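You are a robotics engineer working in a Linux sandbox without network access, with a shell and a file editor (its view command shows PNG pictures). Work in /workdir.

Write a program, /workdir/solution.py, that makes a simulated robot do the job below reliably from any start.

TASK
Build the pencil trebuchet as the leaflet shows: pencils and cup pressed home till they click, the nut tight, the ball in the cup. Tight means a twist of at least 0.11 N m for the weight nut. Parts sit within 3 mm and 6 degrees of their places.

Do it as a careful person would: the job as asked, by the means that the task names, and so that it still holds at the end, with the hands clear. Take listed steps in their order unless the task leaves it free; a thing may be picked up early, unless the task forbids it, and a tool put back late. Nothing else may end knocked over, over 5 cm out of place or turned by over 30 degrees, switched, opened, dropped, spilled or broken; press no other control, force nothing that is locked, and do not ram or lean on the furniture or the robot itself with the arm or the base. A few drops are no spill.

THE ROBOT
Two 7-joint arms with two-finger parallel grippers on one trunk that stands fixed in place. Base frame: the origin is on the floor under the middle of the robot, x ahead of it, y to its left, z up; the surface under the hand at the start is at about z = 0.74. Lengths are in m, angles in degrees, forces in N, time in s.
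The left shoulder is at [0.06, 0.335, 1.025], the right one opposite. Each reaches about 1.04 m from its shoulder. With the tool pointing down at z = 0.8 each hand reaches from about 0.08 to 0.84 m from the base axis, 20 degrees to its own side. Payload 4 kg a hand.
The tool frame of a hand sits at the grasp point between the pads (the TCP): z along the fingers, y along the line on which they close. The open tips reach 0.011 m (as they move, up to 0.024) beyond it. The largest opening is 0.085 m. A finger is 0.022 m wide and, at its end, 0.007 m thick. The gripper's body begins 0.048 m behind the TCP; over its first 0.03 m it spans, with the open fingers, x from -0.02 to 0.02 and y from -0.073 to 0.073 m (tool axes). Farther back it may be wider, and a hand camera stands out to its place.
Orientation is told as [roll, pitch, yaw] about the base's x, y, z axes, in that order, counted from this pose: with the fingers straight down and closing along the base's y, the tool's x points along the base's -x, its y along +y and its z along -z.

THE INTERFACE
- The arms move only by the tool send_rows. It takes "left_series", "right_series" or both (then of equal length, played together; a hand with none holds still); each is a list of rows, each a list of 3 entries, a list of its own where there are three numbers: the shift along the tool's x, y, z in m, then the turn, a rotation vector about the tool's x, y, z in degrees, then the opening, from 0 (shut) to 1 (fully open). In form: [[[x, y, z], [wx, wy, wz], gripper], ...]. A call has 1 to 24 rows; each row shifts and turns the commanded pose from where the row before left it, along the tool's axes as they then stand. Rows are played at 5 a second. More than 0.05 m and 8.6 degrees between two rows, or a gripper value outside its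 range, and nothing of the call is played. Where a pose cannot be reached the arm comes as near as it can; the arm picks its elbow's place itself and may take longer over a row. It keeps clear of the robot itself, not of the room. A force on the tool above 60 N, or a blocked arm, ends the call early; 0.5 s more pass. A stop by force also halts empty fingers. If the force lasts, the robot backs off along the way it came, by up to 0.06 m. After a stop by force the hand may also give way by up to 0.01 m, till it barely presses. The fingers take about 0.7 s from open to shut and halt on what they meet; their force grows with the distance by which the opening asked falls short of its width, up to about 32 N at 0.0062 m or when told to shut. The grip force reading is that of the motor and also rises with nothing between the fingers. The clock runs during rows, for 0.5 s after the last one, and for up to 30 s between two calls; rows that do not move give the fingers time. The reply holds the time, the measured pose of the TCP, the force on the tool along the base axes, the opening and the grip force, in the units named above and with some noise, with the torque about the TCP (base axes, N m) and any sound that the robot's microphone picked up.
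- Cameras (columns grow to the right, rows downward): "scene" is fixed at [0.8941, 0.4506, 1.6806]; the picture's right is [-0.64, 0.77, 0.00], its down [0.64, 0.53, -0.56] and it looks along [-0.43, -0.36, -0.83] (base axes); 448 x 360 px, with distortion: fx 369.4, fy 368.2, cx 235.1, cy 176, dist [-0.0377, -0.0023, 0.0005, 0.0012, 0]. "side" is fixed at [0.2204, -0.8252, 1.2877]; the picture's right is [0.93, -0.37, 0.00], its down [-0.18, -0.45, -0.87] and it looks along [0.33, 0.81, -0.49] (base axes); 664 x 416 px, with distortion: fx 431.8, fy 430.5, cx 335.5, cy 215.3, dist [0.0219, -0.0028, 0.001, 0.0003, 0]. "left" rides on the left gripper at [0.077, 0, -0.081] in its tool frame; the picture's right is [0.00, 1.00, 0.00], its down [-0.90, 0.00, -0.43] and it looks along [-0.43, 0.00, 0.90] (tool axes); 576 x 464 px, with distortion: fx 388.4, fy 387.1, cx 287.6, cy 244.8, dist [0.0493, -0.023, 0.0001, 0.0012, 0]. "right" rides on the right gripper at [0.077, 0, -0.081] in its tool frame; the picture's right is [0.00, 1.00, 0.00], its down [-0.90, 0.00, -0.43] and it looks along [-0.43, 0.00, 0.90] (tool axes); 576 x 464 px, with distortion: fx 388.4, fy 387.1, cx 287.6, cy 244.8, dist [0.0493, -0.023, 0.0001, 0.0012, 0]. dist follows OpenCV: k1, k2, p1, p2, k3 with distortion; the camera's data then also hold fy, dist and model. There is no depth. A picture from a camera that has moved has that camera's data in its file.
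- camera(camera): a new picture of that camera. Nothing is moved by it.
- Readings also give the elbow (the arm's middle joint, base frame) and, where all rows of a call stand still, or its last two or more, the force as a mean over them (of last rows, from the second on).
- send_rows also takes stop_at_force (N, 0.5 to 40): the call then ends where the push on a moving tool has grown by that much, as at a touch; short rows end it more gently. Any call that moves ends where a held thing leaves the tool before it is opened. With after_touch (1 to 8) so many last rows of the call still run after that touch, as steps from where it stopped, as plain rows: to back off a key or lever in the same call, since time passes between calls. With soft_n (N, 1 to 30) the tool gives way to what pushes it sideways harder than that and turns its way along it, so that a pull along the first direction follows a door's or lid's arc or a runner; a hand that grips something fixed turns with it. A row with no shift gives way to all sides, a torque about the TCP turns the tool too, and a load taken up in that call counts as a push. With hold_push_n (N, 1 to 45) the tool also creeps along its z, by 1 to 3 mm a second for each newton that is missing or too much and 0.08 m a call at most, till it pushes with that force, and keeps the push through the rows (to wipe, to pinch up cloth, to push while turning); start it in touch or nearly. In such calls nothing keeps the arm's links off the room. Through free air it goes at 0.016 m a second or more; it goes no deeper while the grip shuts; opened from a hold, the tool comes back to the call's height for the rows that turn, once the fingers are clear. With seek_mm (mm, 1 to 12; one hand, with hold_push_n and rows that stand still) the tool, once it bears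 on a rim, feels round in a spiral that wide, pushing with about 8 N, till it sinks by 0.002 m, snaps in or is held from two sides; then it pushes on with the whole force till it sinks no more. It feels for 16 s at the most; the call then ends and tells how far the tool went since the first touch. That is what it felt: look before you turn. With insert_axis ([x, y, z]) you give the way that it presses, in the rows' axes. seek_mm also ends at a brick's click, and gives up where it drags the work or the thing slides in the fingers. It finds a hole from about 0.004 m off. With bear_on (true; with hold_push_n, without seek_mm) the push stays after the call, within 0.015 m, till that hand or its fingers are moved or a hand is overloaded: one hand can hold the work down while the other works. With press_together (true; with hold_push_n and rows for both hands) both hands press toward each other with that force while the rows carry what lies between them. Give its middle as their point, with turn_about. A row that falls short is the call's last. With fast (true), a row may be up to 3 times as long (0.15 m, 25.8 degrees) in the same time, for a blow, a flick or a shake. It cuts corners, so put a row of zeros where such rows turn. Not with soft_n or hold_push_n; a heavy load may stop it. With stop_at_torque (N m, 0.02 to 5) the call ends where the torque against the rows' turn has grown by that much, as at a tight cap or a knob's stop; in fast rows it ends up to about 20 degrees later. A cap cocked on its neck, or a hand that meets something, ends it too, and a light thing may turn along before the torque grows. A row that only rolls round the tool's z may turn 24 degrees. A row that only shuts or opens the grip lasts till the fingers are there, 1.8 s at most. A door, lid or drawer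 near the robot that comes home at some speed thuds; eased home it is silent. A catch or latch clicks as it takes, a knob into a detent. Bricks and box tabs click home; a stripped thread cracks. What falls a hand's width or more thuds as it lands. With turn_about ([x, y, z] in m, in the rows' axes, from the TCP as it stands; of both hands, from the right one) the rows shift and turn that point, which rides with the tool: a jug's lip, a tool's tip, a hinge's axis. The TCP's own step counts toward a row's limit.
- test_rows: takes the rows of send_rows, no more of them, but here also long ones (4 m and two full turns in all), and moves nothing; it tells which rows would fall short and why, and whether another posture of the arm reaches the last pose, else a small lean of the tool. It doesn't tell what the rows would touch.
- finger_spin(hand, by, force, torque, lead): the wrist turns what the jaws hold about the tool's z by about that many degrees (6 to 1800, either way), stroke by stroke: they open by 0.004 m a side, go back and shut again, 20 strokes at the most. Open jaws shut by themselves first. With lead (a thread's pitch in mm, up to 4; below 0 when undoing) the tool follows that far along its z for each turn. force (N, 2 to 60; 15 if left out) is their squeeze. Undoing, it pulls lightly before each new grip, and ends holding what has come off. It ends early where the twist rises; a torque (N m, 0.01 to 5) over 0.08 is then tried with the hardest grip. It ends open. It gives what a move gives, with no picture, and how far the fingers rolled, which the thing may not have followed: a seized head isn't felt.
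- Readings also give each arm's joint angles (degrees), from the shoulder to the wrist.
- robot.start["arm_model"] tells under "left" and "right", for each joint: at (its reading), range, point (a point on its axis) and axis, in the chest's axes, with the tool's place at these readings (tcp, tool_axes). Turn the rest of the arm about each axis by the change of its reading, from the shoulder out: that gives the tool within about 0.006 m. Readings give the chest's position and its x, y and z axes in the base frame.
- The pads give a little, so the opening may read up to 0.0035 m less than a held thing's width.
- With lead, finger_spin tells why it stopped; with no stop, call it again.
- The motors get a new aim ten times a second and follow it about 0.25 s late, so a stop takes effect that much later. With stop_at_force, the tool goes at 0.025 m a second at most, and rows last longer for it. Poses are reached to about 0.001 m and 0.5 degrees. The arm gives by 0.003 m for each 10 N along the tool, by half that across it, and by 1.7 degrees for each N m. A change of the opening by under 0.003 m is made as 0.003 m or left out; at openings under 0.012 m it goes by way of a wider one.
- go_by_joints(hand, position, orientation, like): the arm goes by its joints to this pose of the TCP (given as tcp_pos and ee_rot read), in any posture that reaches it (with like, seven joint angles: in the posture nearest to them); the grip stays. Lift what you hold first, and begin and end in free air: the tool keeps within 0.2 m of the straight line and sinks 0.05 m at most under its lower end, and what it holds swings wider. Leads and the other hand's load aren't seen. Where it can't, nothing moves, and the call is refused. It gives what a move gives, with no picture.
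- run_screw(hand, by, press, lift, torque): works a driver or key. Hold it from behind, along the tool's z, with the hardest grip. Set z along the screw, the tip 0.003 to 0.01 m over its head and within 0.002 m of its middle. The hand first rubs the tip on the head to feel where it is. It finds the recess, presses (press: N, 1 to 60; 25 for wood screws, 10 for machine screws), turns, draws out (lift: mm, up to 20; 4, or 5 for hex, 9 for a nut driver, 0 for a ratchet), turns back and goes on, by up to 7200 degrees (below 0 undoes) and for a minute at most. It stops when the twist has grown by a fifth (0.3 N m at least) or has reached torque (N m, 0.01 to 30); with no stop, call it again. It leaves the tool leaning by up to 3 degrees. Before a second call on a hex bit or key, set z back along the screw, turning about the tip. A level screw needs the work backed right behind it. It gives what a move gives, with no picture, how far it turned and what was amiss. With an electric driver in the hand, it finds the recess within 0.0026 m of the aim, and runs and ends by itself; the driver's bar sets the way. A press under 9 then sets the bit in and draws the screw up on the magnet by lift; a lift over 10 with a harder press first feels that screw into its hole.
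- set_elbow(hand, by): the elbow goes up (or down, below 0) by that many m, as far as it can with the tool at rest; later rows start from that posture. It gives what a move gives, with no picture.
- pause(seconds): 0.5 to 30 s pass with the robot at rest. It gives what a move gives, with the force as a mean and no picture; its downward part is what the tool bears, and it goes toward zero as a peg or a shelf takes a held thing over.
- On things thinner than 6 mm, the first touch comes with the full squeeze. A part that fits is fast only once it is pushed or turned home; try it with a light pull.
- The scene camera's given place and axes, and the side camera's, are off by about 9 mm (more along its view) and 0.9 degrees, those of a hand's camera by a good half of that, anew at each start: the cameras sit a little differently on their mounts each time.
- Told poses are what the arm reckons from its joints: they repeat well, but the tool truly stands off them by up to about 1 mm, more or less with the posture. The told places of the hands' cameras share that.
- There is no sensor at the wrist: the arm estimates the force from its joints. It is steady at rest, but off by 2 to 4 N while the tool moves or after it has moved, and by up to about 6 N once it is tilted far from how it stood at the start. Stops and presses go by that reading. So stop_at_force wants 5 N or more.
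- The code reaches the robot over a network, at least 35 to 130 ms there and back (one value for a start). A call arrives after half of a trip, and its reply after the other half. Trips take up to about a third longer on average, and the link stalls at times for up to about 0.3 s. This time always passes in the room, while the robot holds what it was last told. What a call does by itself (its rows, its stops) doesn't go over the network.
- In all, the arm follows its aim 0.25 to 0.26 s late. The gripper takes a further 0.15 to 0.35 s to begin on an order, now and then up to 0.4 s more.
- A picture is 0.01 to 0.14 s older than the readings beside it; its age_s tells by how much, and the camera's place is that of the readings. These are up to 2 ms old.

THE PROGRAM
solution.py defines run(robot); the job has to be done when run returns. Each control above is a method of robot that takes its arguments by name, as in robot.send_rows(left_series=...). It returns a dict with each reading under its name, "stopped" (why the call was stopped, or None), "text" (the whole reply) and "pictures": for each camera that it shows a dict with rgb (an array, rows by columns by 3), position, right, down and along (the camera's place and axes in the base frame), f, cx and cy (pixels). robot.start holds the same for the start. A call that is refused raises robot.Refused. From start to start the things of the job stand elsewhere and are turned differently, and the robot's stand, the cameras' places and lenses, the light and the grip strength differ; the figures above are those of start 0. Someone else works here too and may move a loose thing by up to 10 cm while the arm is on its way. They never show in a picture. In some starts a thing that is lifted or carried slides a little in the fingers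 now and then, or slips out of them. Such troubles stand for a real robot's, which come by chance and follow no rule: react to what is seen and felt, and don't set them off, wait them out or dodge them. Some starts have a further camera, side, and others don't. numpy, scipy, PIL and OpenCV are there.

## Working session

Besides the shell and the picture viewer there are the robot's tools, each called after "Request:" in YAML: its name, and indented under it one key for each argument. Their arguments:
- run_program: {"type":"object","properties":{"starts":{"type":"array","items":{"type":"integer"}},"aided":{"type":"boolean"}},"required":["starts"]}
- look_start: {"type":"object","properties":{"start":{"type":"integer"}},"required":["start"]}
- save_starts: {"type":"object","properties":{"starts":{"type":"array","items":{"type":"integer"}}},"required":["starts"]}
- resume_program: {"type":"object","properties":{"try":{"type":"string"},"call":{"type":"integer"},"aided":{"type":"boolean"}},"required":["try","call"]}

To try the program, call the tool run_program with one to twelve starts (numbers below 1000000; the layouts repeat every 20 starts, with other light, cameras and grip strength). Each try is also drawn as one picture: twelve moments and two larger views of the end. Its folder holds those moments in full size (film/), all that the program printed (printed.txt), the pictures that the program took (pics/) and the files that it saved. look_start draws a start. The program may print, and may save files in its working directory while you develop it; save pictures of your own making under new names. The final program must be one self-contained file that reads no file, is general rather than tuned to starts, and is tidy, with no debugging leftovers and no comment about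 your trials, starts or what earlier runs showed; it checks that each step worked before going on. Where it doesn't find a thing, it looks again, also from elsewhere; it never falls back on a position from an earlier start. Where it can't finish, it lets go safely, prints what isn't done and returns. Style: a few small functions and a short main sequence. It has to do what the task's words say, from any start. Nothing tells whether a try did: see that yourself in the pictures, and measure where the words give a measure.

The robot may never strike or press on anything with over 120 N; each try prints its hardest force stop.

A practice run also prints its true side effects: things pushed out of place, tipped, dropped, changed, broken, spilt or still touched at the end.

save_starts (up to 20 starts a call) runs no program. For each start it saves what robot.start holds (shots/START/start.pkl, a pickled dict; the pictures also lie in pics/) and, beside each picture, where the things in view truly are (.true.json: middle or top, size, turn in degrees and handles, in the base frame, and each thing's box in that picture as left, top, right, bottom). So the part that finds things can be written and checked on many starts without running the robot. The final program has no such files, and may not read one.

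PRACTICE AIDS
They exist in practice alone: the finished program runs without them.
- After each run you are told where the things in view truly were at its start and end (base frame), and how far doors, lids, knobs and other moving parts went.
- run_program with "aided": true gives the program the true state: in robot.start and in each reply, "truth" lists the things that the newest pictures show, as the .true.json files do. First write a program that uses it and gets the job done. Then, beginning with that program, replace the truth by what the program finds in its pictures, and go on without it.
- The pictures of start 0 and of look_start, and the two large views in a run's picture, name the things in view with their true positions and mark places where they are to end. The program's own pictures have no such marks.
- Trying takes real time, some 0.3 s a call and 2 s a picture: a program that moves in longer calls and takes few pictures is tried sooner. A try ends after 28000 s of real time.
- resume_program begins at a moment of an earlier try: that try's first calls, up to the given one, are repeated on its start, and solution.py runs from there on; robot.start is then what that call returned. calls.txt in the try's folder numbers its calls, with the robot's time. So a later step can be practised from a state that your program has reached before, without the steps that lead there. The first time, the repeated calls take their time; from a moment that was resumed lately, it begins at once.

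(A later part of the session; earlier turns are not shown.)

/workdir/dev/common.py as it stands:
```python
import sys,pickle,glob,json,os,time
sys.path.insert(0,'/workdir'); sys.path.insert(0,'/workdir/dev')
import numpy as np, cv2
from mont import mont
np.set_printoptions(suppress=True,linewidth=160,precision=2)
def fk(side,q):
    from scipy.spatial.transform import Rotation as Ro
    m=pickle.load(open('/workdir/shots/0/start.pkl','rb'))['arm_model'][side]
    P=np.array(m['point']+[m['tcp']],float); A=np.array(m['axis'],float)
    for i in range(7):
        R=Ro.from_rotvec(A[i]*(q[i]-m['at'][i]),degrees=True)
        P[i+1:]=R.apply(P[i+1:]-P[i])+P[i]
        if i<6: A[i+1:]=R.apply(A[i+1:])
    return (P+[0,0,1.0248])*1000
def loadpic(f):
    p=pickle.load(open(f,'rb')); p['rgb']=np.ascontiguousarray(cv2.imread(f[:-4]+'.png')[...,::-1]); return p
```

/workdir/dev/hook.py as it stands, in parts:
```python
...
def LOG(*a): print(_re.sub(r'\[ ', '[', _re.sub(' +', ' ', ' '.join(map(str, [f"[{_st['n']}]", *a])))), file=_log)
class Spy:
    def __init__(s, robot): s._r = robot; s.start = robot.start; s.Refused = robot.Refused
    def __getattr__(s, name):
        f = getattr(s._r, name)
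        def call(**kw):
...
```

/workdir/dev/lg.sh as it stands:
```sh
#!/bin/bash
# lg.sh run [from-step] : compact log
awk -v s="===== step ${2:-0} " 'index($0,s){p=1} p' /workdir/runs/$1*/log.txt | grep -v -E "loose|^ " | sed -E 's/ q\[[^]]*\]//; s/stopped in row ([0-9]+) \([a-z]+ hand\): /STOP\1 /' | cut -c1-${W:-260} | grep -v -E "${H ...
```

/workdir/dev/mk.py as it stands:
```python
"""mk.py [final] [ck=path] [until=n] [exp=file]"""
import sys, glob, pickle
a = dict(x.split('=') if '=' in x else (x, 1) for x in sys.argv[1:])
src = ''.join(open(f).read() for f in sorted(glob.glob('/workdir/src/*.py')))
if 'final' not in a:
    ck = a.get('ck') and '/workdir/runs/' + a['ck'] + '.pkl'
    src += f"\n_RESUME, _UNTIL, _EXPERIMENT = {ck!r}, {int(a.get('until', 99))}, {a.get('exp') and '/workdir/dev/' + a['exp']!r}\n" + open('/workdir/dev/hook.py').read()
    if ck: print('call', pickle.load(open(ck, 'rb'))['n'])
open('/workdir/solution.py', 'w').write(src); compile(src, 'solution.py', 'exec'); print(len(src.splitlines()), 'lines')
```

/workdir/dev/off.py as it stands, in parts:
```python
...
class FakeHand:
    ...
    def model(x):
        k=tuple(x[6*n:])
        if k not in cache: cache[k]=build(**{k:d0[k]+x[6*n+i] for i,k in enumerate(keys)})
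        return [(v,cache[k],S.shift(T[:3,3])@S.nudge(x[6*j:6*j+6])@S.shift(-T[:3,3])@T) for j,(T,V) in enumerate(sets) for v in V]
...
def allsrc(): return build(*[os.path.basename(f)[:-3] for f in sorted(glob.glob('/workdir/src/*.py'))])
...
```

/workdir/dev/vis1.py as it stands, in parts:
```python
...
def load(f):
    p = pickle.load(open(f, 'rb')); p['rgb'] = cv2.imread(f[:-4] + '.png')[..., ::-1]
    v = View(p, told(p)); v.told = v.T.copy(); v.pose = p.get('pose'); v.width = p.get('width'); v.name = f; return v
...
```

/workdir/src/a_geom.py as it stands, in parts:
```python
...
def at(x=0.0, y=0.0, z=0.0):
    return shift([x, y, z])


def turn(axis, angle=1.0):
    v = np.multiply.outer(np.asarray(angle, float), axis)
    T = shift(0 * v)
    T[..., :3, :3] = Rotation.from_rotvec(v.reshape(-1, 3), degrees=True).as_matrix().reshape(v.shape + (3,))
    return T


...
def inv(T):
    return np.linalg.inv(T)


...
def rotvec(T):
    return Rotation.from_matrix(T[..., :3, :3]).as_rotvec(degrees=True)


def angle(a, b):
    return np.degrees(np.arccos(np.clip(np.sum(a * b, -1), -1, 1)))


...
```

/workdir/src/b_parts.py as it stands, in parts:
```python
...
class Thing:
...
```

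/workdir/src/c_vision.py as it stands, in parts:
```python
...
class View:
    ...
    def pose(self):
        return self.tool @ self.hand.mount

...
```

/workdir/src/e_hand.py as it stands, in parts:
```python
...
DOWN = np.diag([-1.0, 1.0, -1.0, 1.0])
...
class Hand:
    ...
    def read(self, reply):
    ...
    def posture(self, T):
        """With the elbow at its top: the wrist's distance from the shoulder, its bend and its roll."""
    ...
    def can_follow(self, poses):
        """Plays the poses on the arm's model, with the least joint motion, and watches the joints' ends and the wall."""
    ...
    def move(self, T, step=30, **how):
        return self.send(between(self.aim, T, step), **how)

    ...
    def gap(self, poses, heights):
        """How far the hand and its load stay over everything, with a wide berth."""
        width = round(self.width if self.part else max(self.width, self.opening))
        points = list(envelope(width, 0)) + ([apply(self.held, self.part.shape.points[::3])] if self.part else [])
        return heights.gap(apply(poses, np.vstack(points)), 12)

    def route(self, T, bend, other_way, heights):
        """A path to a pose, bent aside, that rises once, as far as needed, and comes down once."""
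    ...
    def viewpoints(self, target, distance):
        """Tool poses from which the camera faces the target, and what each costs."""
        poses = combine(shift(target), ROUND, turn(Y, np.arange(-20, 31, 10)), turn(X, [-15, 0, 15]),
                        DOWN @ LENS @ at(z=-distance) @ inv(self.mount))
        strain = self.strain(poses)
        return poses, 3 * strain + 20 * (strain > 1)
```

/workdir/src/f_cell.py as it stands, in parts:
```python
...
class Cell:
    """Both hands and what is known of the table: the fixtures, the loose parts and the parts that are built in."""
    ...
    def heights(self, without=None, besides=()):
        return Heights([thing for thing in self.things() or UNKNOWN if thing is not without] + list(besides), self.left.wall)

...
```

View /tmp/m.png

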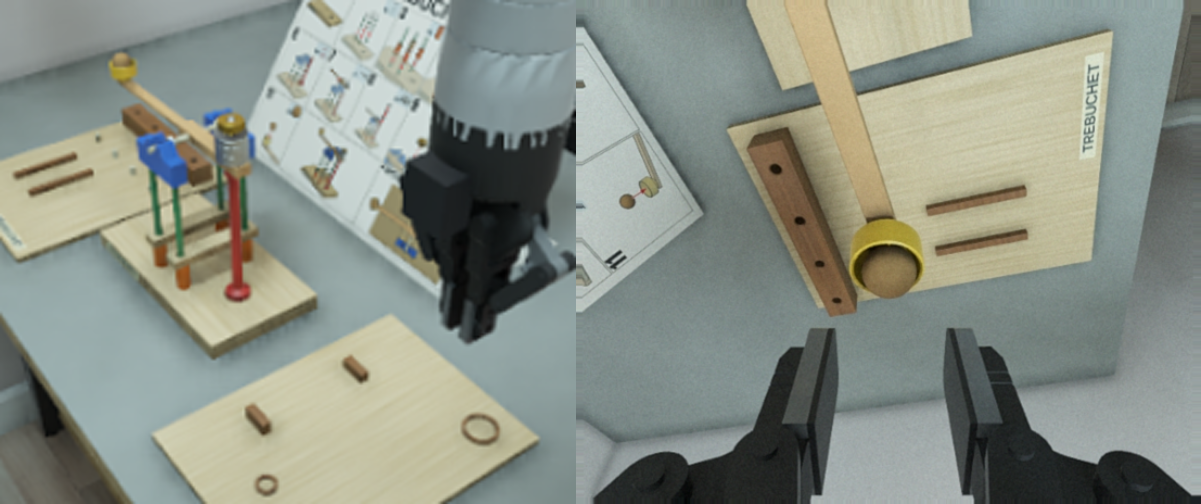

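Request:
run_program:
  starts: [41,42,43,44]

```text
start 41: the program ran to its end; ended at 37 s after 5 calls; force stops 0; side effects: none; picture: runs/027_start41/film.png
truly, at the start (base frame, m): trebuchet base middle [0.493, -0.014, 0.751], turned -90.0 degrees; pencil grip middle [0.609, 0.286, 0.748], turned 91.0 degrees; pencil grip middle [0.598, 0.114, 0.757], turned 41.0 degrees; pencil grip middle [0.525, 0.22, 0.766], turned -115.0 degrees; pencil grip middle [0.308, -0.055, 0.757], turned -62.0 degrees; cross brace middle [0.425, 0.302, 0.762], turned 1.0 degrees; bearing block middle [0.37, 0.069, 0.759], turned -39.0 degrees; cross brace middle [0.37, 0.301, 0.762], turned 1.0 degrees; bearing block middle [0.329, 0.396, 0.766], turned 73.0 degrees; red prop middle [0.56, -0.373, 0.835], turned -90.0 degrees; throwing arm middle [0.446, -0.243, 0.79], turned 0.0 degrees; steel weight middle [0.412, -0.207, 0.753], turned -123.0 degrees; steel weight middle [0.337, -0.468, 0.744], turned 100.0 degrees; steel weight middle [0.582, -0.468, 0.744], turned -12.0 degrees; cork ball middle [0.368, -0.143, 0.751], turned 58.0 degrees; green pencil middle [0.551, 0.351, 0.838], turned -89.0 degrees
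truly, at the end (base frame, m): trebuchet base middle [0.493, -0.014, 0.751], turned -90.0 degrees; pencil grip middle [0.609, 0.286, 0.748], turned 91.0 degrees; pencil grip middle [0.598, 0.114, 0.757], turned 41.0 degrees; pencil grip middle [0.525, 0.22, 0.766], turned -115.0 degrees; pencil grip middle [0.308, -0.055, 0.757], turned -62.0 degrees; cross brace middle [0.425, 0.302, 0.762], turned 1.0 degrees; bearing block middle [0.37, 0.069, 0.759], turned -39.0 degrees; cross brace middle [0.37, 0.301, 0.762], turned 1.0 degrees; bearing block middle [0.329, 0.396, 0.766], turned 73.0 degrees; red prop middle [0.56, -0.373, 0.835], turned -90.0 degrees; throwing arm middle [0.446, -0.243, 0.79], turned 0.0 degrees; steel weight middle [0.412, -0.207, 0.753], turned -123.0 degrees; steel weight middle [0.337, -0.468, 0.744], turned 100.0 degrees; steel weight middle [0.582, -0.468, 0.744], turned -12.0 degrees; cork ball middle [0.368, -0.143, 0.751], turned 58.0 degrees; green pencil middle [0.551, 0.351, 0.838], turned -89.0 degrees
Stopped, as the left camera finds no place to look from. Not fitted: pencil, pencil, pencil, pencil, grip, grip, grip, grip, brace, brace, block, block, prop, arm, weight, weight, weight, nut, cup, ball.
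step None calls 5 t 36.6 cpu 23

start 42: the program ran to its end; ended at 876 s after 528 calls; force stops 0; side effects: tb head0 is still touched; picture: runs/027_start42/film.png
truly, at the start (base frame, m): trebuchet base middle [0.415, 0.022, 0.751], turned -90.0 degrees; pencil grip middle [0.565, 0.296, 0.757], turned 90.0 degrees; pencil grip middle [0.528, 0.123, 0.757], turned -48.0 degrees; pencil grip middle [0.517, 0.003, 0.757], turned -30.0 degrees; pencil grip middle [0.595, 0.379, 0.757], turned 33.0 degrees; cross brace middle [0.388, 0.328, 0.762], turned 0.0 degrees; bearing block middle [0.44, 0.441, 0.749], turned 10.0 degrees; cross brace middle [0.333, 0.328, 0.762], turned 0.0 degrees; bearing block middle [0.254, 0.232, 0.768], turned -49.0 degrees; red prop middle [0.502, -0.304, 0.835], turned -88.0 degrees; throwing arm middle [0.384, -0.178, 0.79], turned 2.0 degrees; steel weight middle [0.308, -0.07, 0.744], turned 83.0 degrees; steel weight middle [0.547, -0.217, 0.75], turned 131.0 degrees; steel weight middle [0.254, -0.426, 0.744], turned -45.0 degrees; cork ball middle [0.233, -0.02, 0.751], turned 115.0 degrees; green pencil middle [0.515, 0.376, 0.838], turned -90.0 degrees
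truly, at the end (base frame, m): trebuchet base middle [0.415, 0.022, 0.751], turned -90.0 degrees; pencil grip middle [0.373, -0.002, 0.779], turned -2.0 degrees; pencil grip middle [0.457, 0.046, 0.779], turned -28.0 degrees; pencil grip middle [0.457, -0.002, 0.779], turned -16.0 degrees; pencil grip middle [0.373, 0.045, 0.779], turned -51.0 degrees; cross brace middle [0.415, -0.002, 0.802], turned 89.0 degrees; bearing block middle [0.402, 0.127, 1.047], turned -64.0 degrees; cross brace middle [0.415, 0.046, 0.801], turned 90.0 degrees; bearing block middle [0.457, 0.023, 0.923], turned 90.0 degrees; red prop middle [0.502, -0.304, 0.835], turned -88.0 degrees; throwing arm middle [0.384, -0.178, 0.79], turned 2.0 degrees; steel weight middle [0.308, -0.07, 0.744], turned 83.0 degrees; steel weight middle [0.547, -0.217, 0.75], turned 131.0 degrees; steel weight middle [0.254, -0.426, 0.744], turned -45.0 degrees; cork ball middle [0.233, -0.02, 0.751], turned 115.0 degrees; green pencil middle [0.457, -0.002, 0.834], turned -135.0 degrees
Try 1 with the grip: a part slipped in the fingers.
Try 2 with the grip: a part slipped in the fingers.
Try 3 with the grip: a part slipped in the fingers.
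Try 4 with the grip: a part slipped in the fingers.
Try 5 with the grip: a part slipped in the fingers.
Try 6 with the grip: a part slipped in the fingers.
Try 1 with the block: the right arm was held up.
Try 2 with the block: the right camera finds no place to look from.
Try 3 with the block: the right arm has no way to where it should go.
Try 4 with the block: the right arm has no way to where it should go.
Try 5 with the block: the right arm has no way to where it should go.
Try 6 with the block: the right arm has no way to where it should go.
Try 7 with the block: the right arm has no way to where it should go.
Try 8 with the block: the right arm has no way to where it should go.
Try 9 with the block: the right arm has no way to where it should go.
Stopped, as the block could not be fitted. Not fitted: block, prop, arm, weight, weight, weight, nut, cup, ball.
step 11 calls 528 t 876.1 cpu 97

start 43: the program ran to its end; ended at 561 s after 374 calls; force stops 0; side effects: tb grip1 is still touched; picture: runs/027_start43/film.png
truly, at the start (base frame, m): trebuchet base middle [0.565, -0.028, 0.751], turned -90.0 degrees; pencil grip middle [0.534, 0.344, 0.766], turned 19.0 degrees; pencil grip middle [0.698, 0.305, 0.748], turned -92.0 degrees; pencil grip middle [0.42, 0.403, 0.757], turned -165.0 degrees; pencil grip middle [0.418, 0.136, 0.766], turned -5.0 degrees; cross brace middle [0.516, 0.264, 0.762], turned 3.0 degrees; bearing block middle [0.796, 0.284, 0.759], turned -123.0 degrees; cross brace middle [0.461, 0.261, 0.762], turned 3.0 degrees; bearing block middle [0.437, 0.068, 0.759], turned -165.0 degrees; red prop middle [0.66, -0.373, 0.835], turned -90.0 degrees; throwing arm middle [0.546, -0.243, 0.79], turned 0.0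 degrees; steel weight middle [0.741, -0.345, 0.744], turned 180.0 degrees; steel weight middle [0.425, -0.055, 0.744], turned -177.0 degrees; steel weight middle [0.587, -0.294, 0.753], turned -179.0 degrees; cork ball middle [0.792, -0.43, 0.751], turned -144.0 degrees; green pencil middle [0.64, 0.319, 0.838], turned -87.0 degrees
truly, at the end (base frame, m): trebuchet base middle [0.565, -0.028, 0.751], turned -90.0 degrees; pencil grip middle [0.607, -0.004, 0.779], turned 21.0 degrees; pencil grip middle [0.474, 0.401, 1.015], turned 58.0 degrees; pencil grip middle [0.523, -0.052, 0.779], turned 122.0 degrees; pencil grip middle [0.523, -0.004, 0.779], turned 9.0 degrees; cross brace middle [0.516, 0.264, 0.762], turned 3.0 degrees; bearing block middle [0.796, 0.284, 0.759], turned -123.0 degrees; cross brace middle [0.462, 0.261, 0.762], turned 3.0 degrees; bearing block middle [0.437, 0.068, 0.759], turned -165.0 degrees; red prop middle [0.66, -0.373, 0.835], turned -90.0 degrees; throwing arm middle [0.546, -0.243, 0.79], turned 0.0 degrees; steel weight middle [0.741, -0.345, 0.744], turned 180.0 degrees; steel weight middle [0.425, -0.055, 0.744], turned -177.0 degrees; steel weight middle [0.587, -0.294, 0.753], turned -179.0 degrees; cork ball middle [0.792, -0.43, 0.751], turned -144.0 degrees; green pencil middle [0.607, -0.052, 0.834], turned -120.0 degrees
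Try 1 with the grip: the fingers missed the grip.
Try 1 with the grip: the grip is not where it was.
Try 2 with the grip: the fingers missed the grip.
Try 3 with the grip: a part slipped in the fingers.
Try 4 with the grip: a part slipped in the fingers.
Try 5 with the grip: a part slipped in the fingers.
Try 6 with the grip: a part slipped in the fingers.
Try 7 with the grip: a part slipped in the fingers.
Try 8 with the grip: a part slipped in the fingers.
Try 9 with the grip: a part slipped in the fingers.
Stopped, as the grip could not be fitted. Not fitted: grip, brace, brace, block, block, prop, arm, weight, weight, weight, nut, cup, ball.
step 7 calls 374 t 560.8 cpu 30

start 44: the program ran to its end; ended at 1239 s after 658 calls; force stops 0; side effects: none; picture: runs/027_start44/film.png
truly, at the start (base frame, m): trebuchet base middle [0.415, 0.072, 0.751], turned -90.0 degrees; pencil grip middle [0.263, 0.361, 0.766], turned -115.0 degrees; pencil grip middle [0.247, 0.44, 0.766], turned 102.0 degrees; pencil grip middle [0.255, 0.055, 0.757], turned -110.0 degrees; pencil grip middle [0.652, 0.439, 0.757], turned 163.0 degrees; cross brace middle [0.37, 0.377, 0.762], turned 2.0 degrees; bearing block middle [0.235, 0.218, 0.766], turned 82.0 degrees; cross brace middle [0.315, 0.375, 0.762], turned 2.0 degrees; bearing block middle [0.31, 0.158, 0.759], turned -75.0 degrees; red prop middle [0.51, -0.273, 0.835], turned -90.0 degrees; throwing arm middle [0.396, -0.143, 0.79], turned 0.0 degrees; steel weight middle [0.482, -0.1, 0.753], turned 41.0 degrees; steel weight middle [0.444, -0.237, 0.753], turned 76.0 degrees; steel weight middle [0.39, -0.382, 0.744], turned -37.0 degrees; cork ball middle [0.217, -0.017, 0.751], turned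 -154.0 degrees; green pencil middle [0.494, 0.43, 0.838], turned -88.0 degrees
truly, at the end (base frame, m): trebuchet base middle [0.415, 0.072, 0.751], turned -90.0 degrees; pencil grip middle [0.457, 0.048, 0.779], turned 124.0 degrees; pencil grip middle [0.373, 0.048, 0.779], turned 22.0 degrees; pencil grip middle [0.373, 0.096, 0.779], turned -105.0 degrees; pencil grip middle [0.458, 0.096, 0.779], turned 95.0 degrees; cross brace middle [0.415, 0.048, 0.801], turned 89.0 degrees; bearing block middle [0.373, 0.073, 0.923], turned 90.0 degrees; cross brace middle [0.416, 0.096, 0.801], turned 90.0 degrees; bearing block middle [0.457, 0.073, 0.923], turned -90.0 degrees; red prop middle [0.416, 0.002, 0.841], turned -61.0 degrees; throwing arm middle [0.417, 0.107, 0.955], turned -90.0 degrees; steel weight middle [0.416, 0.003, 0.946], turned 41.0 degrees; steel weight middle [0.417, 0.003, 0.955], turned 106.0 degrees; steel weight middle [0.417, 0.003, 0.964], turned 5.0 degrees; cork ball middle [0.415, 0.222, 0.955], turned -108.0 degrees; green pencil middle [0.457, 0.048, 0.834], turned -135.0 degrees
step 19 calls 658 t 1239.2 cpu 39
```

```bash
cd /workdir; cut -c1-200 runs/027_start41/log.txt | head; echo; HIDE=xxx W=200 dev/lg.sh 027_start42 4 | grep -B7 -A9 -m1 TROUBLE; HIDE=xxx W=200 dev/lg.sh 027_start42 4 | grep -B1 "TROUBLE a part" | grep send
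```

```text
[1] send r24 [469.3 -400. 1039.4] r[-0.1 -0.1 179.7] F[-0.3 0. 0.4] w85.3 g0.1 q[-32 18 -29 89 9 76 1] | 
[2] send r1 [469.2 -400. 1039.5] r[0. -0.1 179.9] F[-0.4 0. 0.3] w85.3 g0.1 | 
[2] TROUBLE the left camera finds no place to look from
[3] set_ hand=left by=0.1 [477.8 259.1 1032.3] r[0. 0. 0.1] F[-0.2 1.5 0.3] w85.3 g0.0 | 
[4] send l24 [469.9 399.8 1039. ] r[0.2 0.1 179.9] F[-0.2 -1.5 -0.5] w85.3 g0.1 q[140 -18 143 91 10 75 2] | 
[5] send l1 [469.8 399.7 1038.9] r[0.2 0.1 179.7] F[-0.2 -1.5 -0.4] w85.3 g0.1 | 

[222] follow 0222_l grip 1 merit 0.67 at [370.7 47.7 958.2] d [0. -0. 0.] rot [0.7 0.4 0. ]
[222] locate 0222_l pencil 4 merit 0.78 at [414.4 22.3 833.6] d [-0.3 0.4 0. ] rot [-0. -0. 0.]
[223] send l5 [370.6 48.1 966.6] r[-0.2 1. 134.9] F[1.3 -1.5 2.2] w15.6 g1.5 | 
[224] send l4 [373.1 45.8 968.6] r[-0.3 1. 134.9] F[-0.4 -0.1 1.8] w15.6 g1.3 | 
[225] send l4 [372.5 46.7 968.4] r[-0.3 1. 134.9] F[1.2 -0.2 1.3] w15.6 g1.2 | 
[226] send l4 [372.7 45.6 968.8] r[-0.2 1. 134.9] F[-0.2 -0.8 0.4] w15.6 g0.6 | 
[227] send l23 force=10 [372.5 46.7 879.1] r[-0.2 1. 134.9] F[-0.9 -0.5 2.1] w15.2 g0.3 | 
[227] TROUBLE a part slipped in the fingers
[228] send l1 [372.5 46.7 879.3] r[-0.2 1. 134.9] F[-0.9 -0.6 2. ] w15.2 g0.0 | 
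[228] TROUBLE a part slipped in the fingers
[229] send l1 [372.5 46.7 879.2] r[-0.2 1. 134.9] F[-0.9 -0.6 2. ] w15.2 g1.0 | 
[230] send l4 force=15 [373.1 46.6 891.1] r[-0.2 1.1 134.9] F[-1.4 -0.5 -2.8] w15.2 g0.8 | 
[231] send l10 [371.2 48.4 986.2] r[-0.2 1. 134.9] F[-0.3 -0.4 0.4] w15.2 g0.7 | 
[233] follow 0233_l grip 1 merit 0.67 at [371.7 47.9 956.7] d [0.8 -0.7 -2.1] rot [1. 0.9 -0. ]
[233] locate 0233_l pencil 4 merit 0.78 at [414.7 22.3 833.6] d [0.2 -0. 0. ] rot [-0. 0. 0.]
[234] send l5 [370. 49.9 969. ] r[-0.3 2. 134.9] F[-0.2 -1.6 1.2] w15.2 g0.8 | 
[235] send l4 [371.8 46.6 971. ] r[-0.3 2. 134.9] F[-0.4 -0.9 1.5] w15.2 g0.5 | 
[227] send l23 force=10 [372.5 46.7 879.1] r[-0.2 1. 134.9] F[-0.9 -0.5 2.1] w15.2 g0.3 | 
[228] send l1 [372.5 46.7 879.3] r[-0.2 1. 134.9] F[-0.9 -0.6 2. ] w15.2 g0.0 | 
[235] send l4 [371.8 46.6 971. ] r[-0.3 2. 134.9] F[-0.4 -0.9 1.5] w15.2 g0.5 | 
[236] send l1 [371.8 46.6 971.2] r[-0.3 2. 134.9] F[-0.4 -0.8 1.4] w15.2 g0.2 | 
[239] send l3 [370.1 50. 988.5] r[-0.3 2.1 134.9] F[0.4 -2.3 0.4] w15.2 g0.2 | 
[242] send l21 [591. 382.1 825.9] r[-0.3 2.4 -150. ] F[-0.6 -2.4 1.1] w15.2 g0.5 | 
[243] send l20 [370. 49.6 988.9] r[0.1 2.4 135.2] F[-0.8 -0.1 0.3] w15.2 g0.4 | 
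[244] send l1 [370.1 50. 988.7] r[0.1 2.4 135.2] F[-0.7 0. 0.4] w15.2 g0.5 | 
[245] send l1 [370.1 50. 988.7] r[0.1 2.4 135.2] F[-0.8 -0.1 0.3] w15.2 g0.5 | 
[252] send l4 [371.6 47.3 970.8] r[0.1 2.4 135.2] F[-0.1 -1.8 1. ] w15.2 g0.3 | 
[253] send l1 [371.6 47.2 970.6] r[0.1 2.4 135.2] F[-0.2 -1.8 1. ] w15.2 g0.4 | 
[255] send l4 force=15 [371.5 47.4 982.7] r[0.1 2.5 135.2] F[0.7 -1.9 -0.9] w15.2 g0.0 | 
[262] send l23 force=10 [371.2 48. 880.9] r[0.1 2.4 135.2] F[0. -1.2 2.3] w15.2 g0.5 | 
```

```bash
cd /workdir; HIDE=xxx W=170 dev/lg.sh 027_start43 4 | grep -E "TROUB|locate .* grip|follow|send [lr]1 |force=|=====" | awk '/TROUBLE a part/{n++} n<3' | tail -n +1 | sed -E 's/F\[[^]]*\] //' | head -70
```

```text
[212] ===== step 4 grip cpu 19
[215] locate 0215_l grip 1 merit 0.85 at [418.8 136.5 766.1] d [0.3 0.1 -0.1] rot [-0.1 -0.4 -0. ]
[215] locate 0215_l grip 1 merit 0.85 at [418.7 136.4 766. ] d [-0.2 -0.1 -0. ] rot [-0. -0. 0.]
[220] send l9 force=8 [418.5 136.9 794.3] r[-0.3 0.2 -150.6] w24.0 g0.1 | 
[221] send l1 [418.7 136.6 794.3] r[0.2 0.3 -150.6] w15.1 g0.4 | 
[222] send l1 [418.7 136.6 794.3] r[0.2 0.3 -150.6] w15.1 g0.5 | 
[222] TROUBLE the fingers missed the grip
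[223] send l1 [418.7 136.6 794.3] r[0.2 0.3 -150.6] w25.1 g0.0 | 
[224] send l1 [418.7 136.6 794.3] r[0.2 0.3 -150.6] w25.1 g0.0 | 
[228] follow 0228_l grip 1 merit 0.88 at [418.2 136. 765.7] d [-0.5 -0.4 -0.3] rot [-0.1 0.3 -0. ]
[228] locate 0228_l grip 1 merit 0.86 at [418.3 136.1 765.7] d [0.1 0.1 -0.1] rot [0.2 -0.4 -0.1]
[228] locate 0228_l grip 1 merit 0.86 at [418.4 136.2 766. ] d [0.2 0.1 -0. ] rot [0. -0. -0.1]
[231] locate 0231_l grip 1 merit 0.87 at [418.6 136.4 766. ] d [0.2 0.2 -0. ] rot [-0. 0.1 0. ]
[231] locate 0231_l grip 1 merit 0.87 at [418.6 136.4 766. ] d [0. 0. -0.] rot [0. 0. 0.1]
[234] send l9 force=8 [418.5 136.7 793.5] r[-0.2 0.1 -150.7] w24.3 g0.1 | 
[235] send l1 [418.5 136.6 793.6] r[-0.2 0.2 -150.7] w14.9 g1.5 | 
[236] send l1 [418.5 136.6 793.6] r[-0.2 0.2 -150.7] w14.9 g1.0 | 
[239] follow 0239_l grip 1 merit 0.70 at [521.3 -3.3 959.7] d [-0. -0.1 0.2] rot [-1.3 0.9 0. ]
[244] send l23 force=10 [522.3 -3.8 878.5] r[-0.5 1.6 -135.4] w15.1 g1.9 | 
[245] send l1 [522.2 -3.7 878.4] r[-0.5 1.6 -135.4] w25.1 g0.0 | 
[246] send l1 [522.3 -3.8 878.5] r[-0.5 1.6 -135.4] w25.1 g0.1 | 
[249] locate 0249_l grip 1 merit 0.74 at [523.3 -3.5 778.9] d [0.8 0.7 0. ] rot [-0. -0. 0.]
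[249] ===== step 5 grip cpu 21
[252] locate 0252_l grip 1 merit 0.84 at [533.7 344.2 765.9] d [0.1 0.3 -0. ] rot [0.2 -0.2 -0. ]
[252] locate 0252_l grip 1 merit 0.83 at [533.8 344.3 766. ] d [0.1 0. -0. ] rot [-0. 0. 0.]
[257] send l9 force=8 [533.7 344. 793.5] r[-0.1 -0.1 -150.1] w24.0 g0.1 | 
[258] send l1 [534. 343.8 793.5] r[0.2 0. -150.1] w15.1 g2.7 | 
[259] send l1 [533.9 343.8 793.5] r[0.2 0. -150.1] w15.1 g2.3 | 
[262] follow 0262_l grip 1 merit 0.66 at [604.3 -3.5 959.5] d [-0.4 -0.4 0.1] rot [-1. 1.1 -0. ]
[267] send l23 force=10 [607. -4.7 878.7] r[0.3 1.4 -135. ] w15.9 g3.5 | 
[268] send l1 [607. -4.7 878.7] r[0.3 1.4 -135. ] w25.7 g0.1 | 
[269] send l1 [607. -4.6 878.7] r[0.3 1.4 -135. ] w25.7 g0.0 | 
[272] locate 0272_l grip 1 merit 0.67 at [606.6 -3.8 778.8] d [-0. 0.1 0. ] rot [-0. 0. 0.]
[272] ===== step 6 grip cpu 22
[274] send l1 [421.1 402.5 839.5] r[-0.9 0.3 -150. ] w45.6 g0.1 | 
[276] locate 0276_l grip 1 merit 0.88 at [420.6 402.9 757.6] d [0.3 0.4 -0.2] rot [-1.1 0.1 0. ]
[276] locate 0276_l grip 1 merit 0.86 at [420.4 402.8 757. ] d [-0.1 -0.1 -0. ] rot [-0. 0. -0.]
[280] send l9 force=8 [420.2 403.2 784.9] r[0.2 0.1 -150. ] w23.5 g0.0 | 
[281] send l1 [420.2 403.2 784.9] r[0.2 0.1 -150. ] w15.7 g1.2 | 
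[282] send l1 [420.2 403.2 784.9] r[0.2 0.1 -150. ] w15.7 g1.8 | 
[286] follow 0286_l grip 1 merit 0.62 at [521. -51.3 960.2] d [-0.2 -0.1 0.1] rot [1.2 1.5 0. ]
[289] send l23 force=10 [522.4 -51.7 878.5] r[0.2 2.1 134.9] w15.9 g3.1 | 
[290] send l1 [522.4 -51.7 878.5] r[0.3 2.1 134.9] w25.7 g0.0 | 
[291] send l1 [522.4 -51.7 878.5] r[0.3 2.1 134.9] w25.7 g0.0 | 
[294] locate 0294_l grip 1 merit 0.75 at [522.8 -52.3 778.9] d [0.4 -0.4 0. ] rot [0. -0. 0.]
[294] ===== step 7 grip cpu 23
[299] locate 0299_l grip 1 merit 0.57 at [699.3 305. 747.9] d [2.4 -0. -0.3] rot [0. 0.8 -0. ]
[299] locate 0299_l grip 1 merit 0.38 at [697.5 304.4 747.9] d [-1.8 -0.6 -0. ] rot [0. 0. -0.1]
[299] TROUBLE the grip is not where it was
[304] follow 0304_l grip 1 merit 0.85 at [697.4 305.3 747.6] d [0.5 0.3 -0.6] rot [-0. -0.1 -0.7]
[304] locate 0304_l grip 1 merit 0.86 at [697.4 305.2 747.4] d [0. -0.1 -0.2] rot [-0. -0.4 -0.3]
[304] locate 0304_l grip 1 merit 0.82 at [697.6 305.5 747.9] d [0.2 0.3 -0. ] rot [0. 0. 0.8]
[307] locate 0307_l grip 1 merit 0.86 at [697.8 305.3 747.6] d [0.2 -0.2 -0.3] rot [0. 0.7 0. ]
[307] locate 0307_l grip 1 merit 0.86 at [697.2 305.4 747.9] d [-0.7 0.1 -0. ] rot [0. 0. 0.1]
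[311] send l9 force=8 [689.3 312. 772.1] r[-17.4 -29.1 6.6] w23.5 g0.1 | 
[312] send l1 [689.2 312.1 772.3] r[-17.4 -29.1 7.1] w15.1 g1.0 | 
[313] send l1 [689.2 312.1 772.2] r[-17.4 -29.1 7.1] w15.1 g0.4 | 
[313] TROUBLE the fingers missed the grip
[314] send l1 [689.1 312. 772.2] r[-17.4 -29.1 7.1] w25.1 g0.1 | 
[315] send l1 [689.1 312. 772.2] r[-17.4 -29.1 7.1] w25.1 g0.1 | 
[319] follow 0319_l grip 1 merit 0.85 at [697.8 304.5 747.4] d [0.7 -0.8 -0.5] rot [0. 0. 0.]
[319] locate 0319_l grip 1 merit 0.86 at [697.8 304.4 747.2] d [-0. -0.1 -0.2] rot [0. 0.1 -0. ]
[319] locate 0319_l grip 1 merit 0.83 at [697.8 304.8 747.9] d [0. 0.4 -0. ] rot [0. 0. 0.1]
[322] locate 0322_l grip 1 merit 0.87 at [698.1 304.9 747.7] d [0.3 0.1 -0.3] rot [0. 0.6 -0.2]
[322] locate 0322_l grip 1 merit 0.86 at [697.5 305. 747.9] d [-0.6 0.1 -0. ] rot [0. 0. 0.]
[327] send l9 force=8 [689.9 311.9 772. ] r[-17.2 -28.9 6.6] w24.0 g0.1 | 
[328] send l1 [689.9 311.9 772. ] r[-17.2 -28.9 6.6] w15.1 g0.8 | 
[329] send l1 [689.9 311.9 772. ] r[-17.2 -28.9 6.6] w15.1 g0.7 | 
[330] TROUBLE a part slipped in the fingers
[331] send l1 [569.1 234.7 813.1] r[15.8 -16.5 -169.5] w15.1 g0.5 | 
```

```bash
cd /workdir; HIDE=xxx W=330 dev/lg.sh 027_start42 10 | sed -E 's/F\[[^]]*\] //' | awk '/step 11/{p=1} p' | head -24;  grep -A12 "step 11" runs/027_start42/log.txt | grep -o -E "^\[[0-9]+\] send .[0-9]+|q\[.*\] " | tr '\n' ' '
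```

```text
[462] ===== step 11 block cpu 33
[463] send l20 [437.4 454.4 815.5] r[0.2 -11.3 -79.9] w85.3 g0.0 | 
[465] locate 0465_l block 1 merit 0.70 at [439.5 440.7 749.4] d [0.7 -1.2 -0.1] rot [-3.9 -0.5 0.1]
[465] locate 0465_l block 1 merit 0.68 at [439.5 440.5 749. ] d [0. -0.2 0. ] rot [-0. 0. 0.1]
[466] send l5 [438.6 451.2 794.4] r[0.1 -14.7 -79.6] w78.4 g0.0 | 
[467] send l4 [439.1 446.3 794.1] r[0.2 -14.6 -79.6] w78.4 g0.0 | 
[468] send l4 [437.8 446.3 793.6] r[0.1 -14.6 -79.6] w78.4 g0.1 | 
[469] send l4 [438.7 445.9 793.5] r[0.1 -14.6 -79.6] w78.4 g0.0 | 
[470] send l9 force=8 [440.1 436.9 759.3] r[0.1 -14.6 -79.6] w78.4 g0.2 | 
[471] send l1 [440.1 436.7 759.4] r[0.2 -14.7 -79.7] w70.0 g23.2 | 
[472] send l1 [440.2 436.7 759.4] r[0.2 -14.7 -79.7] w70.0 g23.6 | 
[473] send l24 [322.2 221.5 785.5] r[-4.2 -0.6 159.2] w70.0 g23.7 | 
[474] send l13 [255. 99.2 799.3] r[0.2 -14.8 89.9] w70.0 g23.2 | 
[475] send l4 [255.2 99.4 788.6] r[0.3 -14.8 90. ] w70.0 g23.3 | 
[476] send l4 [254.1 93.8 790.3] r[0.3 -14.8 90. ] w70.0 g23.1 | 
[477] send l4 [254.7 94.4 789.1] r[0.3 -14.8 90. ] w70.0 g23.2 | 
[478] send l7 force=6 [254. 94.6 761.3] r[0.3 -14.8 90. ] w70.0 g23.8 | 
[479] send l4 force=6 [253.8 94.7 760. ] r[0.3 -14.8 90. ] w70.0 g23.5 | STOP4 ; 
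[480] send l1 [253.9 94.7 760. ] r[0.3 -14.8 90. ] w80.4 g0.0 | 
[481] send l1 [253.8 94.7 760. ] r[0.3 -14.8 90. ] w80.4 g0.0 | 
[482] send l4 [254.1 83.2 803.5] r[0.2 -14.7 90. ] w80.4 g0.0 | 
[483] send l21 [470.3 404.6 1040.6] r[-0.2 -0.1 -179.8] w80.4 g0.0 | 
[484] send r24 [362.6 -15.9 939.2] r[10.1 10.5 -46.7] w85.3 g0.0 | 
[485] send r24 [252.5 59.9 807.9] r[-0.4 -29.9 90. ] w85.3 g0.0 | 
[463] send l20 q[-15 34 17 113 -30 43 -47]  [466] send l5 [467] send l4 [468] send l4 [469] send l4 [470] send l9 [471] send l1 [472] send l1 [473] send l24 q[30 28 5 135 6 18 -11]  [474] send l13 q[48 33 -12 121 22 42 12]  
```

```bash
cd /workdir; grep -A22 -E "^\[485\] send" runs/027_start42/log.txt | cut -c1-330 | sed -E 's/F\[[^]]*\] //' | head -30
```

```text
[485] send r24 [252.5 59.9 807.9] r[-0.4 -29.9 90. ] w85.3 g0.0 q[44 33 -8 133 56 -17 161] | 
[486] send r1 [253. 59.8 808. ] r[-0.4 -29.9 90. ] w85.3 g0.1 | 
[488] locate 0488_r block 1 merit 0.73 at [253.6 91.5 748.6] d [-0.9 1. -0.4] rot [0.6 -0.1 -0.2]
[488] locate 0488_r block 1 merit 0.68 at [253.6 91. 749. ] d [0. -0.5 -0. ] rot [0. -0. 0.]
[489] send r5 [252.1 70.1 790.7] r[-0.4 -29.9 90. ] w78.4 g0.1 | 
[490] send r4 [253.6 73. 791.9] r[-0.4 -29.9 90. ] w78.4 g0.0 | 
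[491] send r4 [253.4 72.8 791.8] r[-0.4 -29.9 90. ] w78.4 g0.1 | 
[492] send r4 [253.5 72.3 791.5] r[-0.4 -29.9 90. ] w78.4 g0.1 | 
[493] send r9 force=8 [253.8 90. 760.6] r[-0.4 -29.9 90. ] w78.4 g0.0 | 
[494] send r1 [253.8 89.9 760.5] r[-0.4 -29.9 90. ] w70.0 g23.7 | 
[495] send r1 [253.8 89.9 760.5] r[-0.4 -29.9 90. ] w70.0 g23.8 | 
[496] send r24 [248.1 91.7 787.6] r[26.9 -12.1 -62.1] w70.0 g23.4 q[97 42 17 114 43 26 -3] | right hand out of reach, approached as far as the arm can: row 21 (row 21: the arm would meet the robot's body; short by 0.0 m and 4.0 degrees)
[496] TROUBLE the right arm was held up
[497] send r1 [248.2 91.7 787.6] r[26.9 -12.1 -62.1] w70.0 g24.0 | 
[498] send r4 force=15 [249. 93.9 800.1] r[26.9 -12. -62.1] w70.0 g23.7 | 
[499] send r21 [388.1 105.3 955. ] r[13.5 52.8 -142.2] w70.0 g24.2 q[88 27 18 121 96 33 -130] | 
[501] follow 0501_r block 1 merit 0.77 at [397.8 110.3 952.4] d [-0.1 -0. -0. ] rot [0. -0.2 0.1]
[501] locate 0501_r pencil 4 merit 0.28 at [415.8 23. 834.2] d [1.2 0.6 0. ] rot [-0. 0. 0.]
[501] TROUBLE the right camera finds no place to look from
[502] send r1 [387.7 105.6 954.9] r[13.5 52.7 -142.6] w70.0 g23.4 | 
[503] send r4 force=15 [388.3 107.8 967.1] r[13.4 52.8 -142.7] w70.0 g23.0 | 
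[504] set_ hand=right by=0.1 [388.6 108. 966.9] r[13.5 52.7 -142.6] w70.0 g23.9 | right hand out of reach, approached as far as the arm can: row 1
[504] TROUBLE the right arm has no way to where it should go
```

Request:
save_starts:
  starts: [41]

```text
shots/41: start.pkl, pics/000_scene.true.json, pics/000_right.true.json, pics/000_left.true.json, pics/000_side.true.json
```

```bash
cd /workdir; cat > dev/t_w.py <<'EOF'
from off import *
S=allsrc(); np.set_printoptions(suppress=True,precision=1,linewidth=200)
st=pickle.load(open('/workdir/shots/41/start.pkl','rb'))
class R: start=st
c=S.Cell(R); h=c.left
print(h.model['range'].T, h.joints, c.right.joints, h.pose[:3,3], h.posture(h.pose))
H=c.heights(besides=[S.Thing('hand',S.at(470,-400,1040)@S.turn(S.Z,180)@S.DOWN,S.BULK)])
poses,cost=h.viewpoints(np.array([490,30,740.]),430)
slant,roll=S.angle((poses@h.mount)[:,:3,2],-S.Z),h.posture(poses)[2]
cost+=slant/15+abs(roll-h.posture(h.aim)[2])/200
for i in np.argsort(cost)[:4]:
    T=poses[i]; print(T[:3,3],cost[i],h.posture(T),h.gap(T[None],H))
    for ow in (0,1):
        p=h.route(T,0*S.X,ow,H); n=[k for k in range(1,len(p)+1) if not h.can_follow(p[:k])]
        print(len(p),p[:,2,3].max(),n[:1])
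import glob
for s in range(0,40):
    st=pickle.load(open(f'/workdir/shots/{s}/start.pkl','rb'))
    if s<22 and s%3==1: print(s,st['left_joint angles'],st['right_joint angles'],st['left_tcp_pos'])
EOF
cd dev; python3 t_w.py
```

```text
[[-175. -126. -175.    2. -175. -117. -175.]
 [ 175.  126.  175.  145.  175.  117.  175.]] [139.9 -46.8  84.4  90.7  46.7  93.5 125.6] [-34.2  33.6 -75.1  84.6  32.4  86.4 139.6] [ 477.8  259.1 1032.2] (array(525.6), np.float64(73.8105337293474), np.float64(-170.7354575873948))
[ 505.7   88.6 1060. ] 0.6553995092664932 (array(576.5), np.float64(80.45602471166556), np.float64(-100.9888890674309)) [41.9]
17 1059.9668600296468 [1]
38 1059.9668600296468 [1]
[ 490.    90.7 1060. ] 0.7105219949649348 (array(529.5), np.float64(69.45550151056015), np.float64(-89.96439192774255)) [41.9]
17 1059.9668600296468 [1]
36 1059.9668600296468 [1]
[ 492.1   33.6 1065.6] 0.7185327859536892 (array(618.3), np.float64(86.81016501051316), np.float64(-99.02890039665888)) [48.5]
12 1065.6409914595893 [1]
40 1065.6409914595893 [1]
[ 474.3   88.6 1060. ] 0.7823437961965203 (array(486.9), np.float64(58.55282437380628), np.float64(-75.60003168142546)) [41.9]
17 1059.9668600296468 [1]
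35 1059.9668600296468 [1]
1 [-7.8, 25.6, -36.0, 82.0, 15.1, 77.1, 151.2] [-17.6, 15.8, -50.8, 88.2, 12.3, 81.7, 146.2] [0.5019, 0.2071, 1.0283]
4 [32.9, 27.5, 60.9, 90.1, -24.5, 76.7, -148.9] [-5.3, 31.4, -42.2, 77.7, 20.8, 78.7, 143.3] [0.4981, 0.3812, 1.0124]
7 [-44.1, 36.4, -104.3, 90.0, 35.6, 98.4, 122.5] [2.4, 16.8, -32.3, 79.5, 8.9, 86.2, 145.9] [0.389, 0.2456, 1.1074]
10 [10.9, 16.1, 33.0, 92.6, -9.1, 74.1, -156.4] [46.1, 18.9, 1.5, 78.5, -0.5, 82.6, 135.4] [0.4582, 0.4277, 1.0312]
13 [-12.4, 16.5, -47.2, 84.3, 12.0, 84.4, 145.2] [-5.2, 31.9, -45.1, 73.6, 22.2, 83.2, 142.0] [0.4239, 0.1774, 1.0906]
16 [37.6, 23.0, 66.7, 85.7, -21.1, 85.1, -150.8] [-1.1, 20.0, -38.4, 86.6, 12.5, 77.7, 141.6] [0.4763, 0.381, 1.071]
19 [43.8, 26.4, 67.8, 89.5, -24.7, 80.7, -154.1] [11.0, 34.9, -28.7, 68.8, 16.2, 80.1, 142.0] [0.4867, 0.3336, 1.0365]
```

```bash
cd /workdir; cat > dev/e3.py <<'EOF'
def experiment(cell):
    for h in cell.hands:
        h.move(at(z=1070 - h.aim[2, 3]) @ h.aim)
        s = h.side
        try:
            r = h.read(h.robot.go_by_joints(hand=h.name, position=[0.47, 0.4 * s, 1.07], orientation=[0, 0, 180], like=[32 * s, 18, 29 * s, 89, -9 * s, 76, 0]))
            LOG(h.joints, r['t'], repr(r['text'][-300:]))
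        except h.robot.Refused as e: LOG('REF', e)
        h.aim = h.pose
    h = cell.right
    f = h.robot._r.test_rows
    for T in (at(z=-100) @ h.aim, at(250, 90, 790) @ turn(Z, -60) @ turn(X, 27) @ DOWN, at(150, 0, 850) @ DOWN, at(470, 350, 1040) @ turn(Z, 180) @ DOWN, at(1100, -400, 900) @ turn(Z, 180) @ DOWN):
        st = inv(h.aim) @ T; t0 = _tm.time()
        r = f(right_series=[[(st[:3, 3] / 1000).tolist(), rotvec(st).tolist(), 1.0]])
        LOG(list(r), repr(r['text'])[:700], r['stopped'], _tm.time() - t0)
EOF
python3 dev/mk.py exp=e3.py
```

```text
1366 lines
```

Request:
resume_program:
  try: "027_start41"
  call: 0

```text
refused: call: 1 to 5 in that try
```

```bash
cd /workdir; cut -c1-900 runs/028*/log.txt
```

```text
cut: 'runs/028*/log.txt': No such file or directory
```

Request:
resume_program:
  try: "027_start41"
  call: 1

```text
start 41: the program ran to its end; ended at 15 s after 9 calls; force stops 0; side effects: none; picture: runs/029_start41/film.png
truly, at the start (base frame, m): trebuchet base middle [0.493, -0.014, 0.751], turned -90.0 degrees; pencil grip middle [0.609, 0.286, 0.748], turned 91.0 degrees; pencil grip middle [0.598, 0.114, 0.757], turned 41.0 degrees; pencil grip middle [0.525, 0.22, 0.766], turned -115.0 degrees; pencil grip middle [0.308, -0.055, 0.757], turned -62.0 degrees; cross brace middle [0.425, 0.302, 0.762], turned 1.0 degrees; bearing block middle [0.37, 0.069, 0.759], turned -39.0 degrees; cross brace middle [0.37, 0.301, 0.762], turned 1.0 degrees; bearing block middle [0.329, 0.396, 0.766], turned 73.0 degrees; red prop middle [0.56, -0.373, 0.835], turned -90.0 degrees; throwing arm middle [0.446, -0.243, 0.79], turned 0.0 degrees; steel weight middle [0.412, -0.207, 0.753], turned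 -123.0 degrees; steel weight middle [0.337, -0.468, 0.744], turned 100.0 degrees; steel weight middle [0.582, -0.468, 0.744], turned -12.0 degrees; cork ball middle [0.368, -0.143, 0.751], turned 58.0 degrees; green pencil middle [0.551, 0.351, 0.838], turned -89.0 degrees
truly, at the end (base frame, m): trebuchet base middle [0.493, -0.014, 0.751], turned -90.0 degrees; pencil grip middle [0.609, 0.286, 0.748], turned 91.0 degrees; pencil grip middle [0.598, 0.114, 0.757], turned 41.0 degrees; pencil grip middle [0.525, 0.22, 0.766], turned -115.0 degrees; pencil grip middle [0.308, -0.055, 0.757], turned -62.0 degrees; cross brace middle [0.425, 0.302, 0.762], turned 1.0 degrees; bearing block middle [0.37, 0.069, 0.759], turned -39.0 degrees; cross brace middle [0.37, 0.301, 0.762], turned 1.0 degrees; bearing block middle [0.329, 0.396, 0.766], turned 73.0 degrees; red prop middle [0.56, -0.373, 0.835], turned -90.0 degrees; throwing arm middle [0.446, -0.243, 0.79], turned 0.0 degrees; steel weight middle [0.412, -0.207, 0.753], turned -123.0 degrees; steel weight middle [0.337, -0.468, 0.744], turned 100.0 degrees; steel weight middle [0.582, -0.468, 0.744], turned -12.0 degrees; cork ball middle [0.368, -0.143, 0.751], turned 58.0 degrees; green pencil middle [0.551, 0.351, 0.838], turned -89.0 degrees
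step None calls 4 t 14.9 cpu 1
```

```bash
cd /workdir; cut -c1-900 runs/028*/log.txt
```

```text
cut: 'runs/028*/log.txt': No such file or directory
```

```bash
cd /workdir; cut -c1-1000 runs/029*/log.txt
```

```text
[1] send l2 [477.9 258.7 1070.8] r[-0.1 -0.1 0.1] F[0.3 0.2 -0.5] w85.3 g0.1 | 
[2] go_b hand=left ition=[0.47, 0.4, 1.07] ation=[0, 0, 180] like=[32, 18, 29, 89, -9, 76, 0] [470.2 400.4 1070.1] r[-0.2 -0.1 179.9] F[-0.5 -0.6 0. ] w85.3 g0.0 | 
[2] [15.6 15.8 34.2 85.8 -8.7 81.2 19.1] 12.9 '9, -1.0, 0.1]\nright_torque: [0.2, 0.02, 0.02]\nright_grip_width: 0.0853\nright_grasp_force: 0.0\nright_joint angles: [-31.4, 18.1, -29.4, 88.7, 9.1, 75.8, 0.8]\nright_elbow: [0.1661, -0.4017, 1.426]\nchest position: [0.0001, -0.0001, 1.0249]\nchest axes: [[1.0, 0.0, 0.0], [0.0, 1.0, 0.0], [0.0, 0.0, 1.0]]'
[3] send r2 [469.5 -400.7 1069.9] r[0. -0.1 179.9] F[-0.6 -0.6 0.6] w85.3 g0.1 | 
[4] go_b hand=right ition=[0.47, -0.4, 1.07] ation=[0, 0, 180] like=[-32, 18, -29, 89, 9, 76, 0] [470. -399.3 1070.1] r[0. -0.1 179.9] F[-0.8 -0.1 1.4] w85.3 g0.1 | 
[4] [-28.7 16.6 -25.8 84.2 7.3 81. 2.6] 14.9 ', -0.1, 1.4]\nright_torque: [0.07, 0.04, -0.01]\nright_grip_width: 0.0853\nright_grasp_force: 0.1\nright_joint angles: [-28.7, 16.6, -25.8, 84.2, 7.3, 81.0, 2.6]\nright_elbow: [0.16, -0.3921, 1.4289]\nchest position: [0.0001, -0.0001, 1.0249]\nchest axes: [[1.0, 0.0, 0.0], [0.0, 1.0, 0.0], [0.0, 0.0, 1.0]]'
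[4] ['stopped', 'text', 'every row is in reach', 'pictures'] 'every row is in reach' None 0.0681922435760498
[4] ['stopped', 'text', 'every row is in reach', 'pictures'] 'every row is in reach' None 0.0806272029876709
[4] ['stopped', 'text', 'right hand would fall short', 'pictures'] "right hand would fall short: row 1 (row 1: the arm would meet the robot's body; short by 0.055 m and 18.0 degrees; another posture of the arm reaches the last pose)" None 0.4568657875061035
[4] ['stopped', 'text', 'right hand would fall short', 'pictures'] 'right hand would fall short: row 1 (row 1: joint 4 at its end (1 is at the shoulder); short by 0.166 m and 0.0 degrees; no clear posture reaches the last pose from here)' None 0.36598944664001465
[4] ['stopped', 'text', 'right hand would fall short', 'pictures'] 'right hand would fall short: row 1 (row 1: joint 4 at its end (1 is at the shoulder); short by 0.377 m and 0.0 degrees; no clear posture reaches the last pose from here)' None 0.2668585777282715
```

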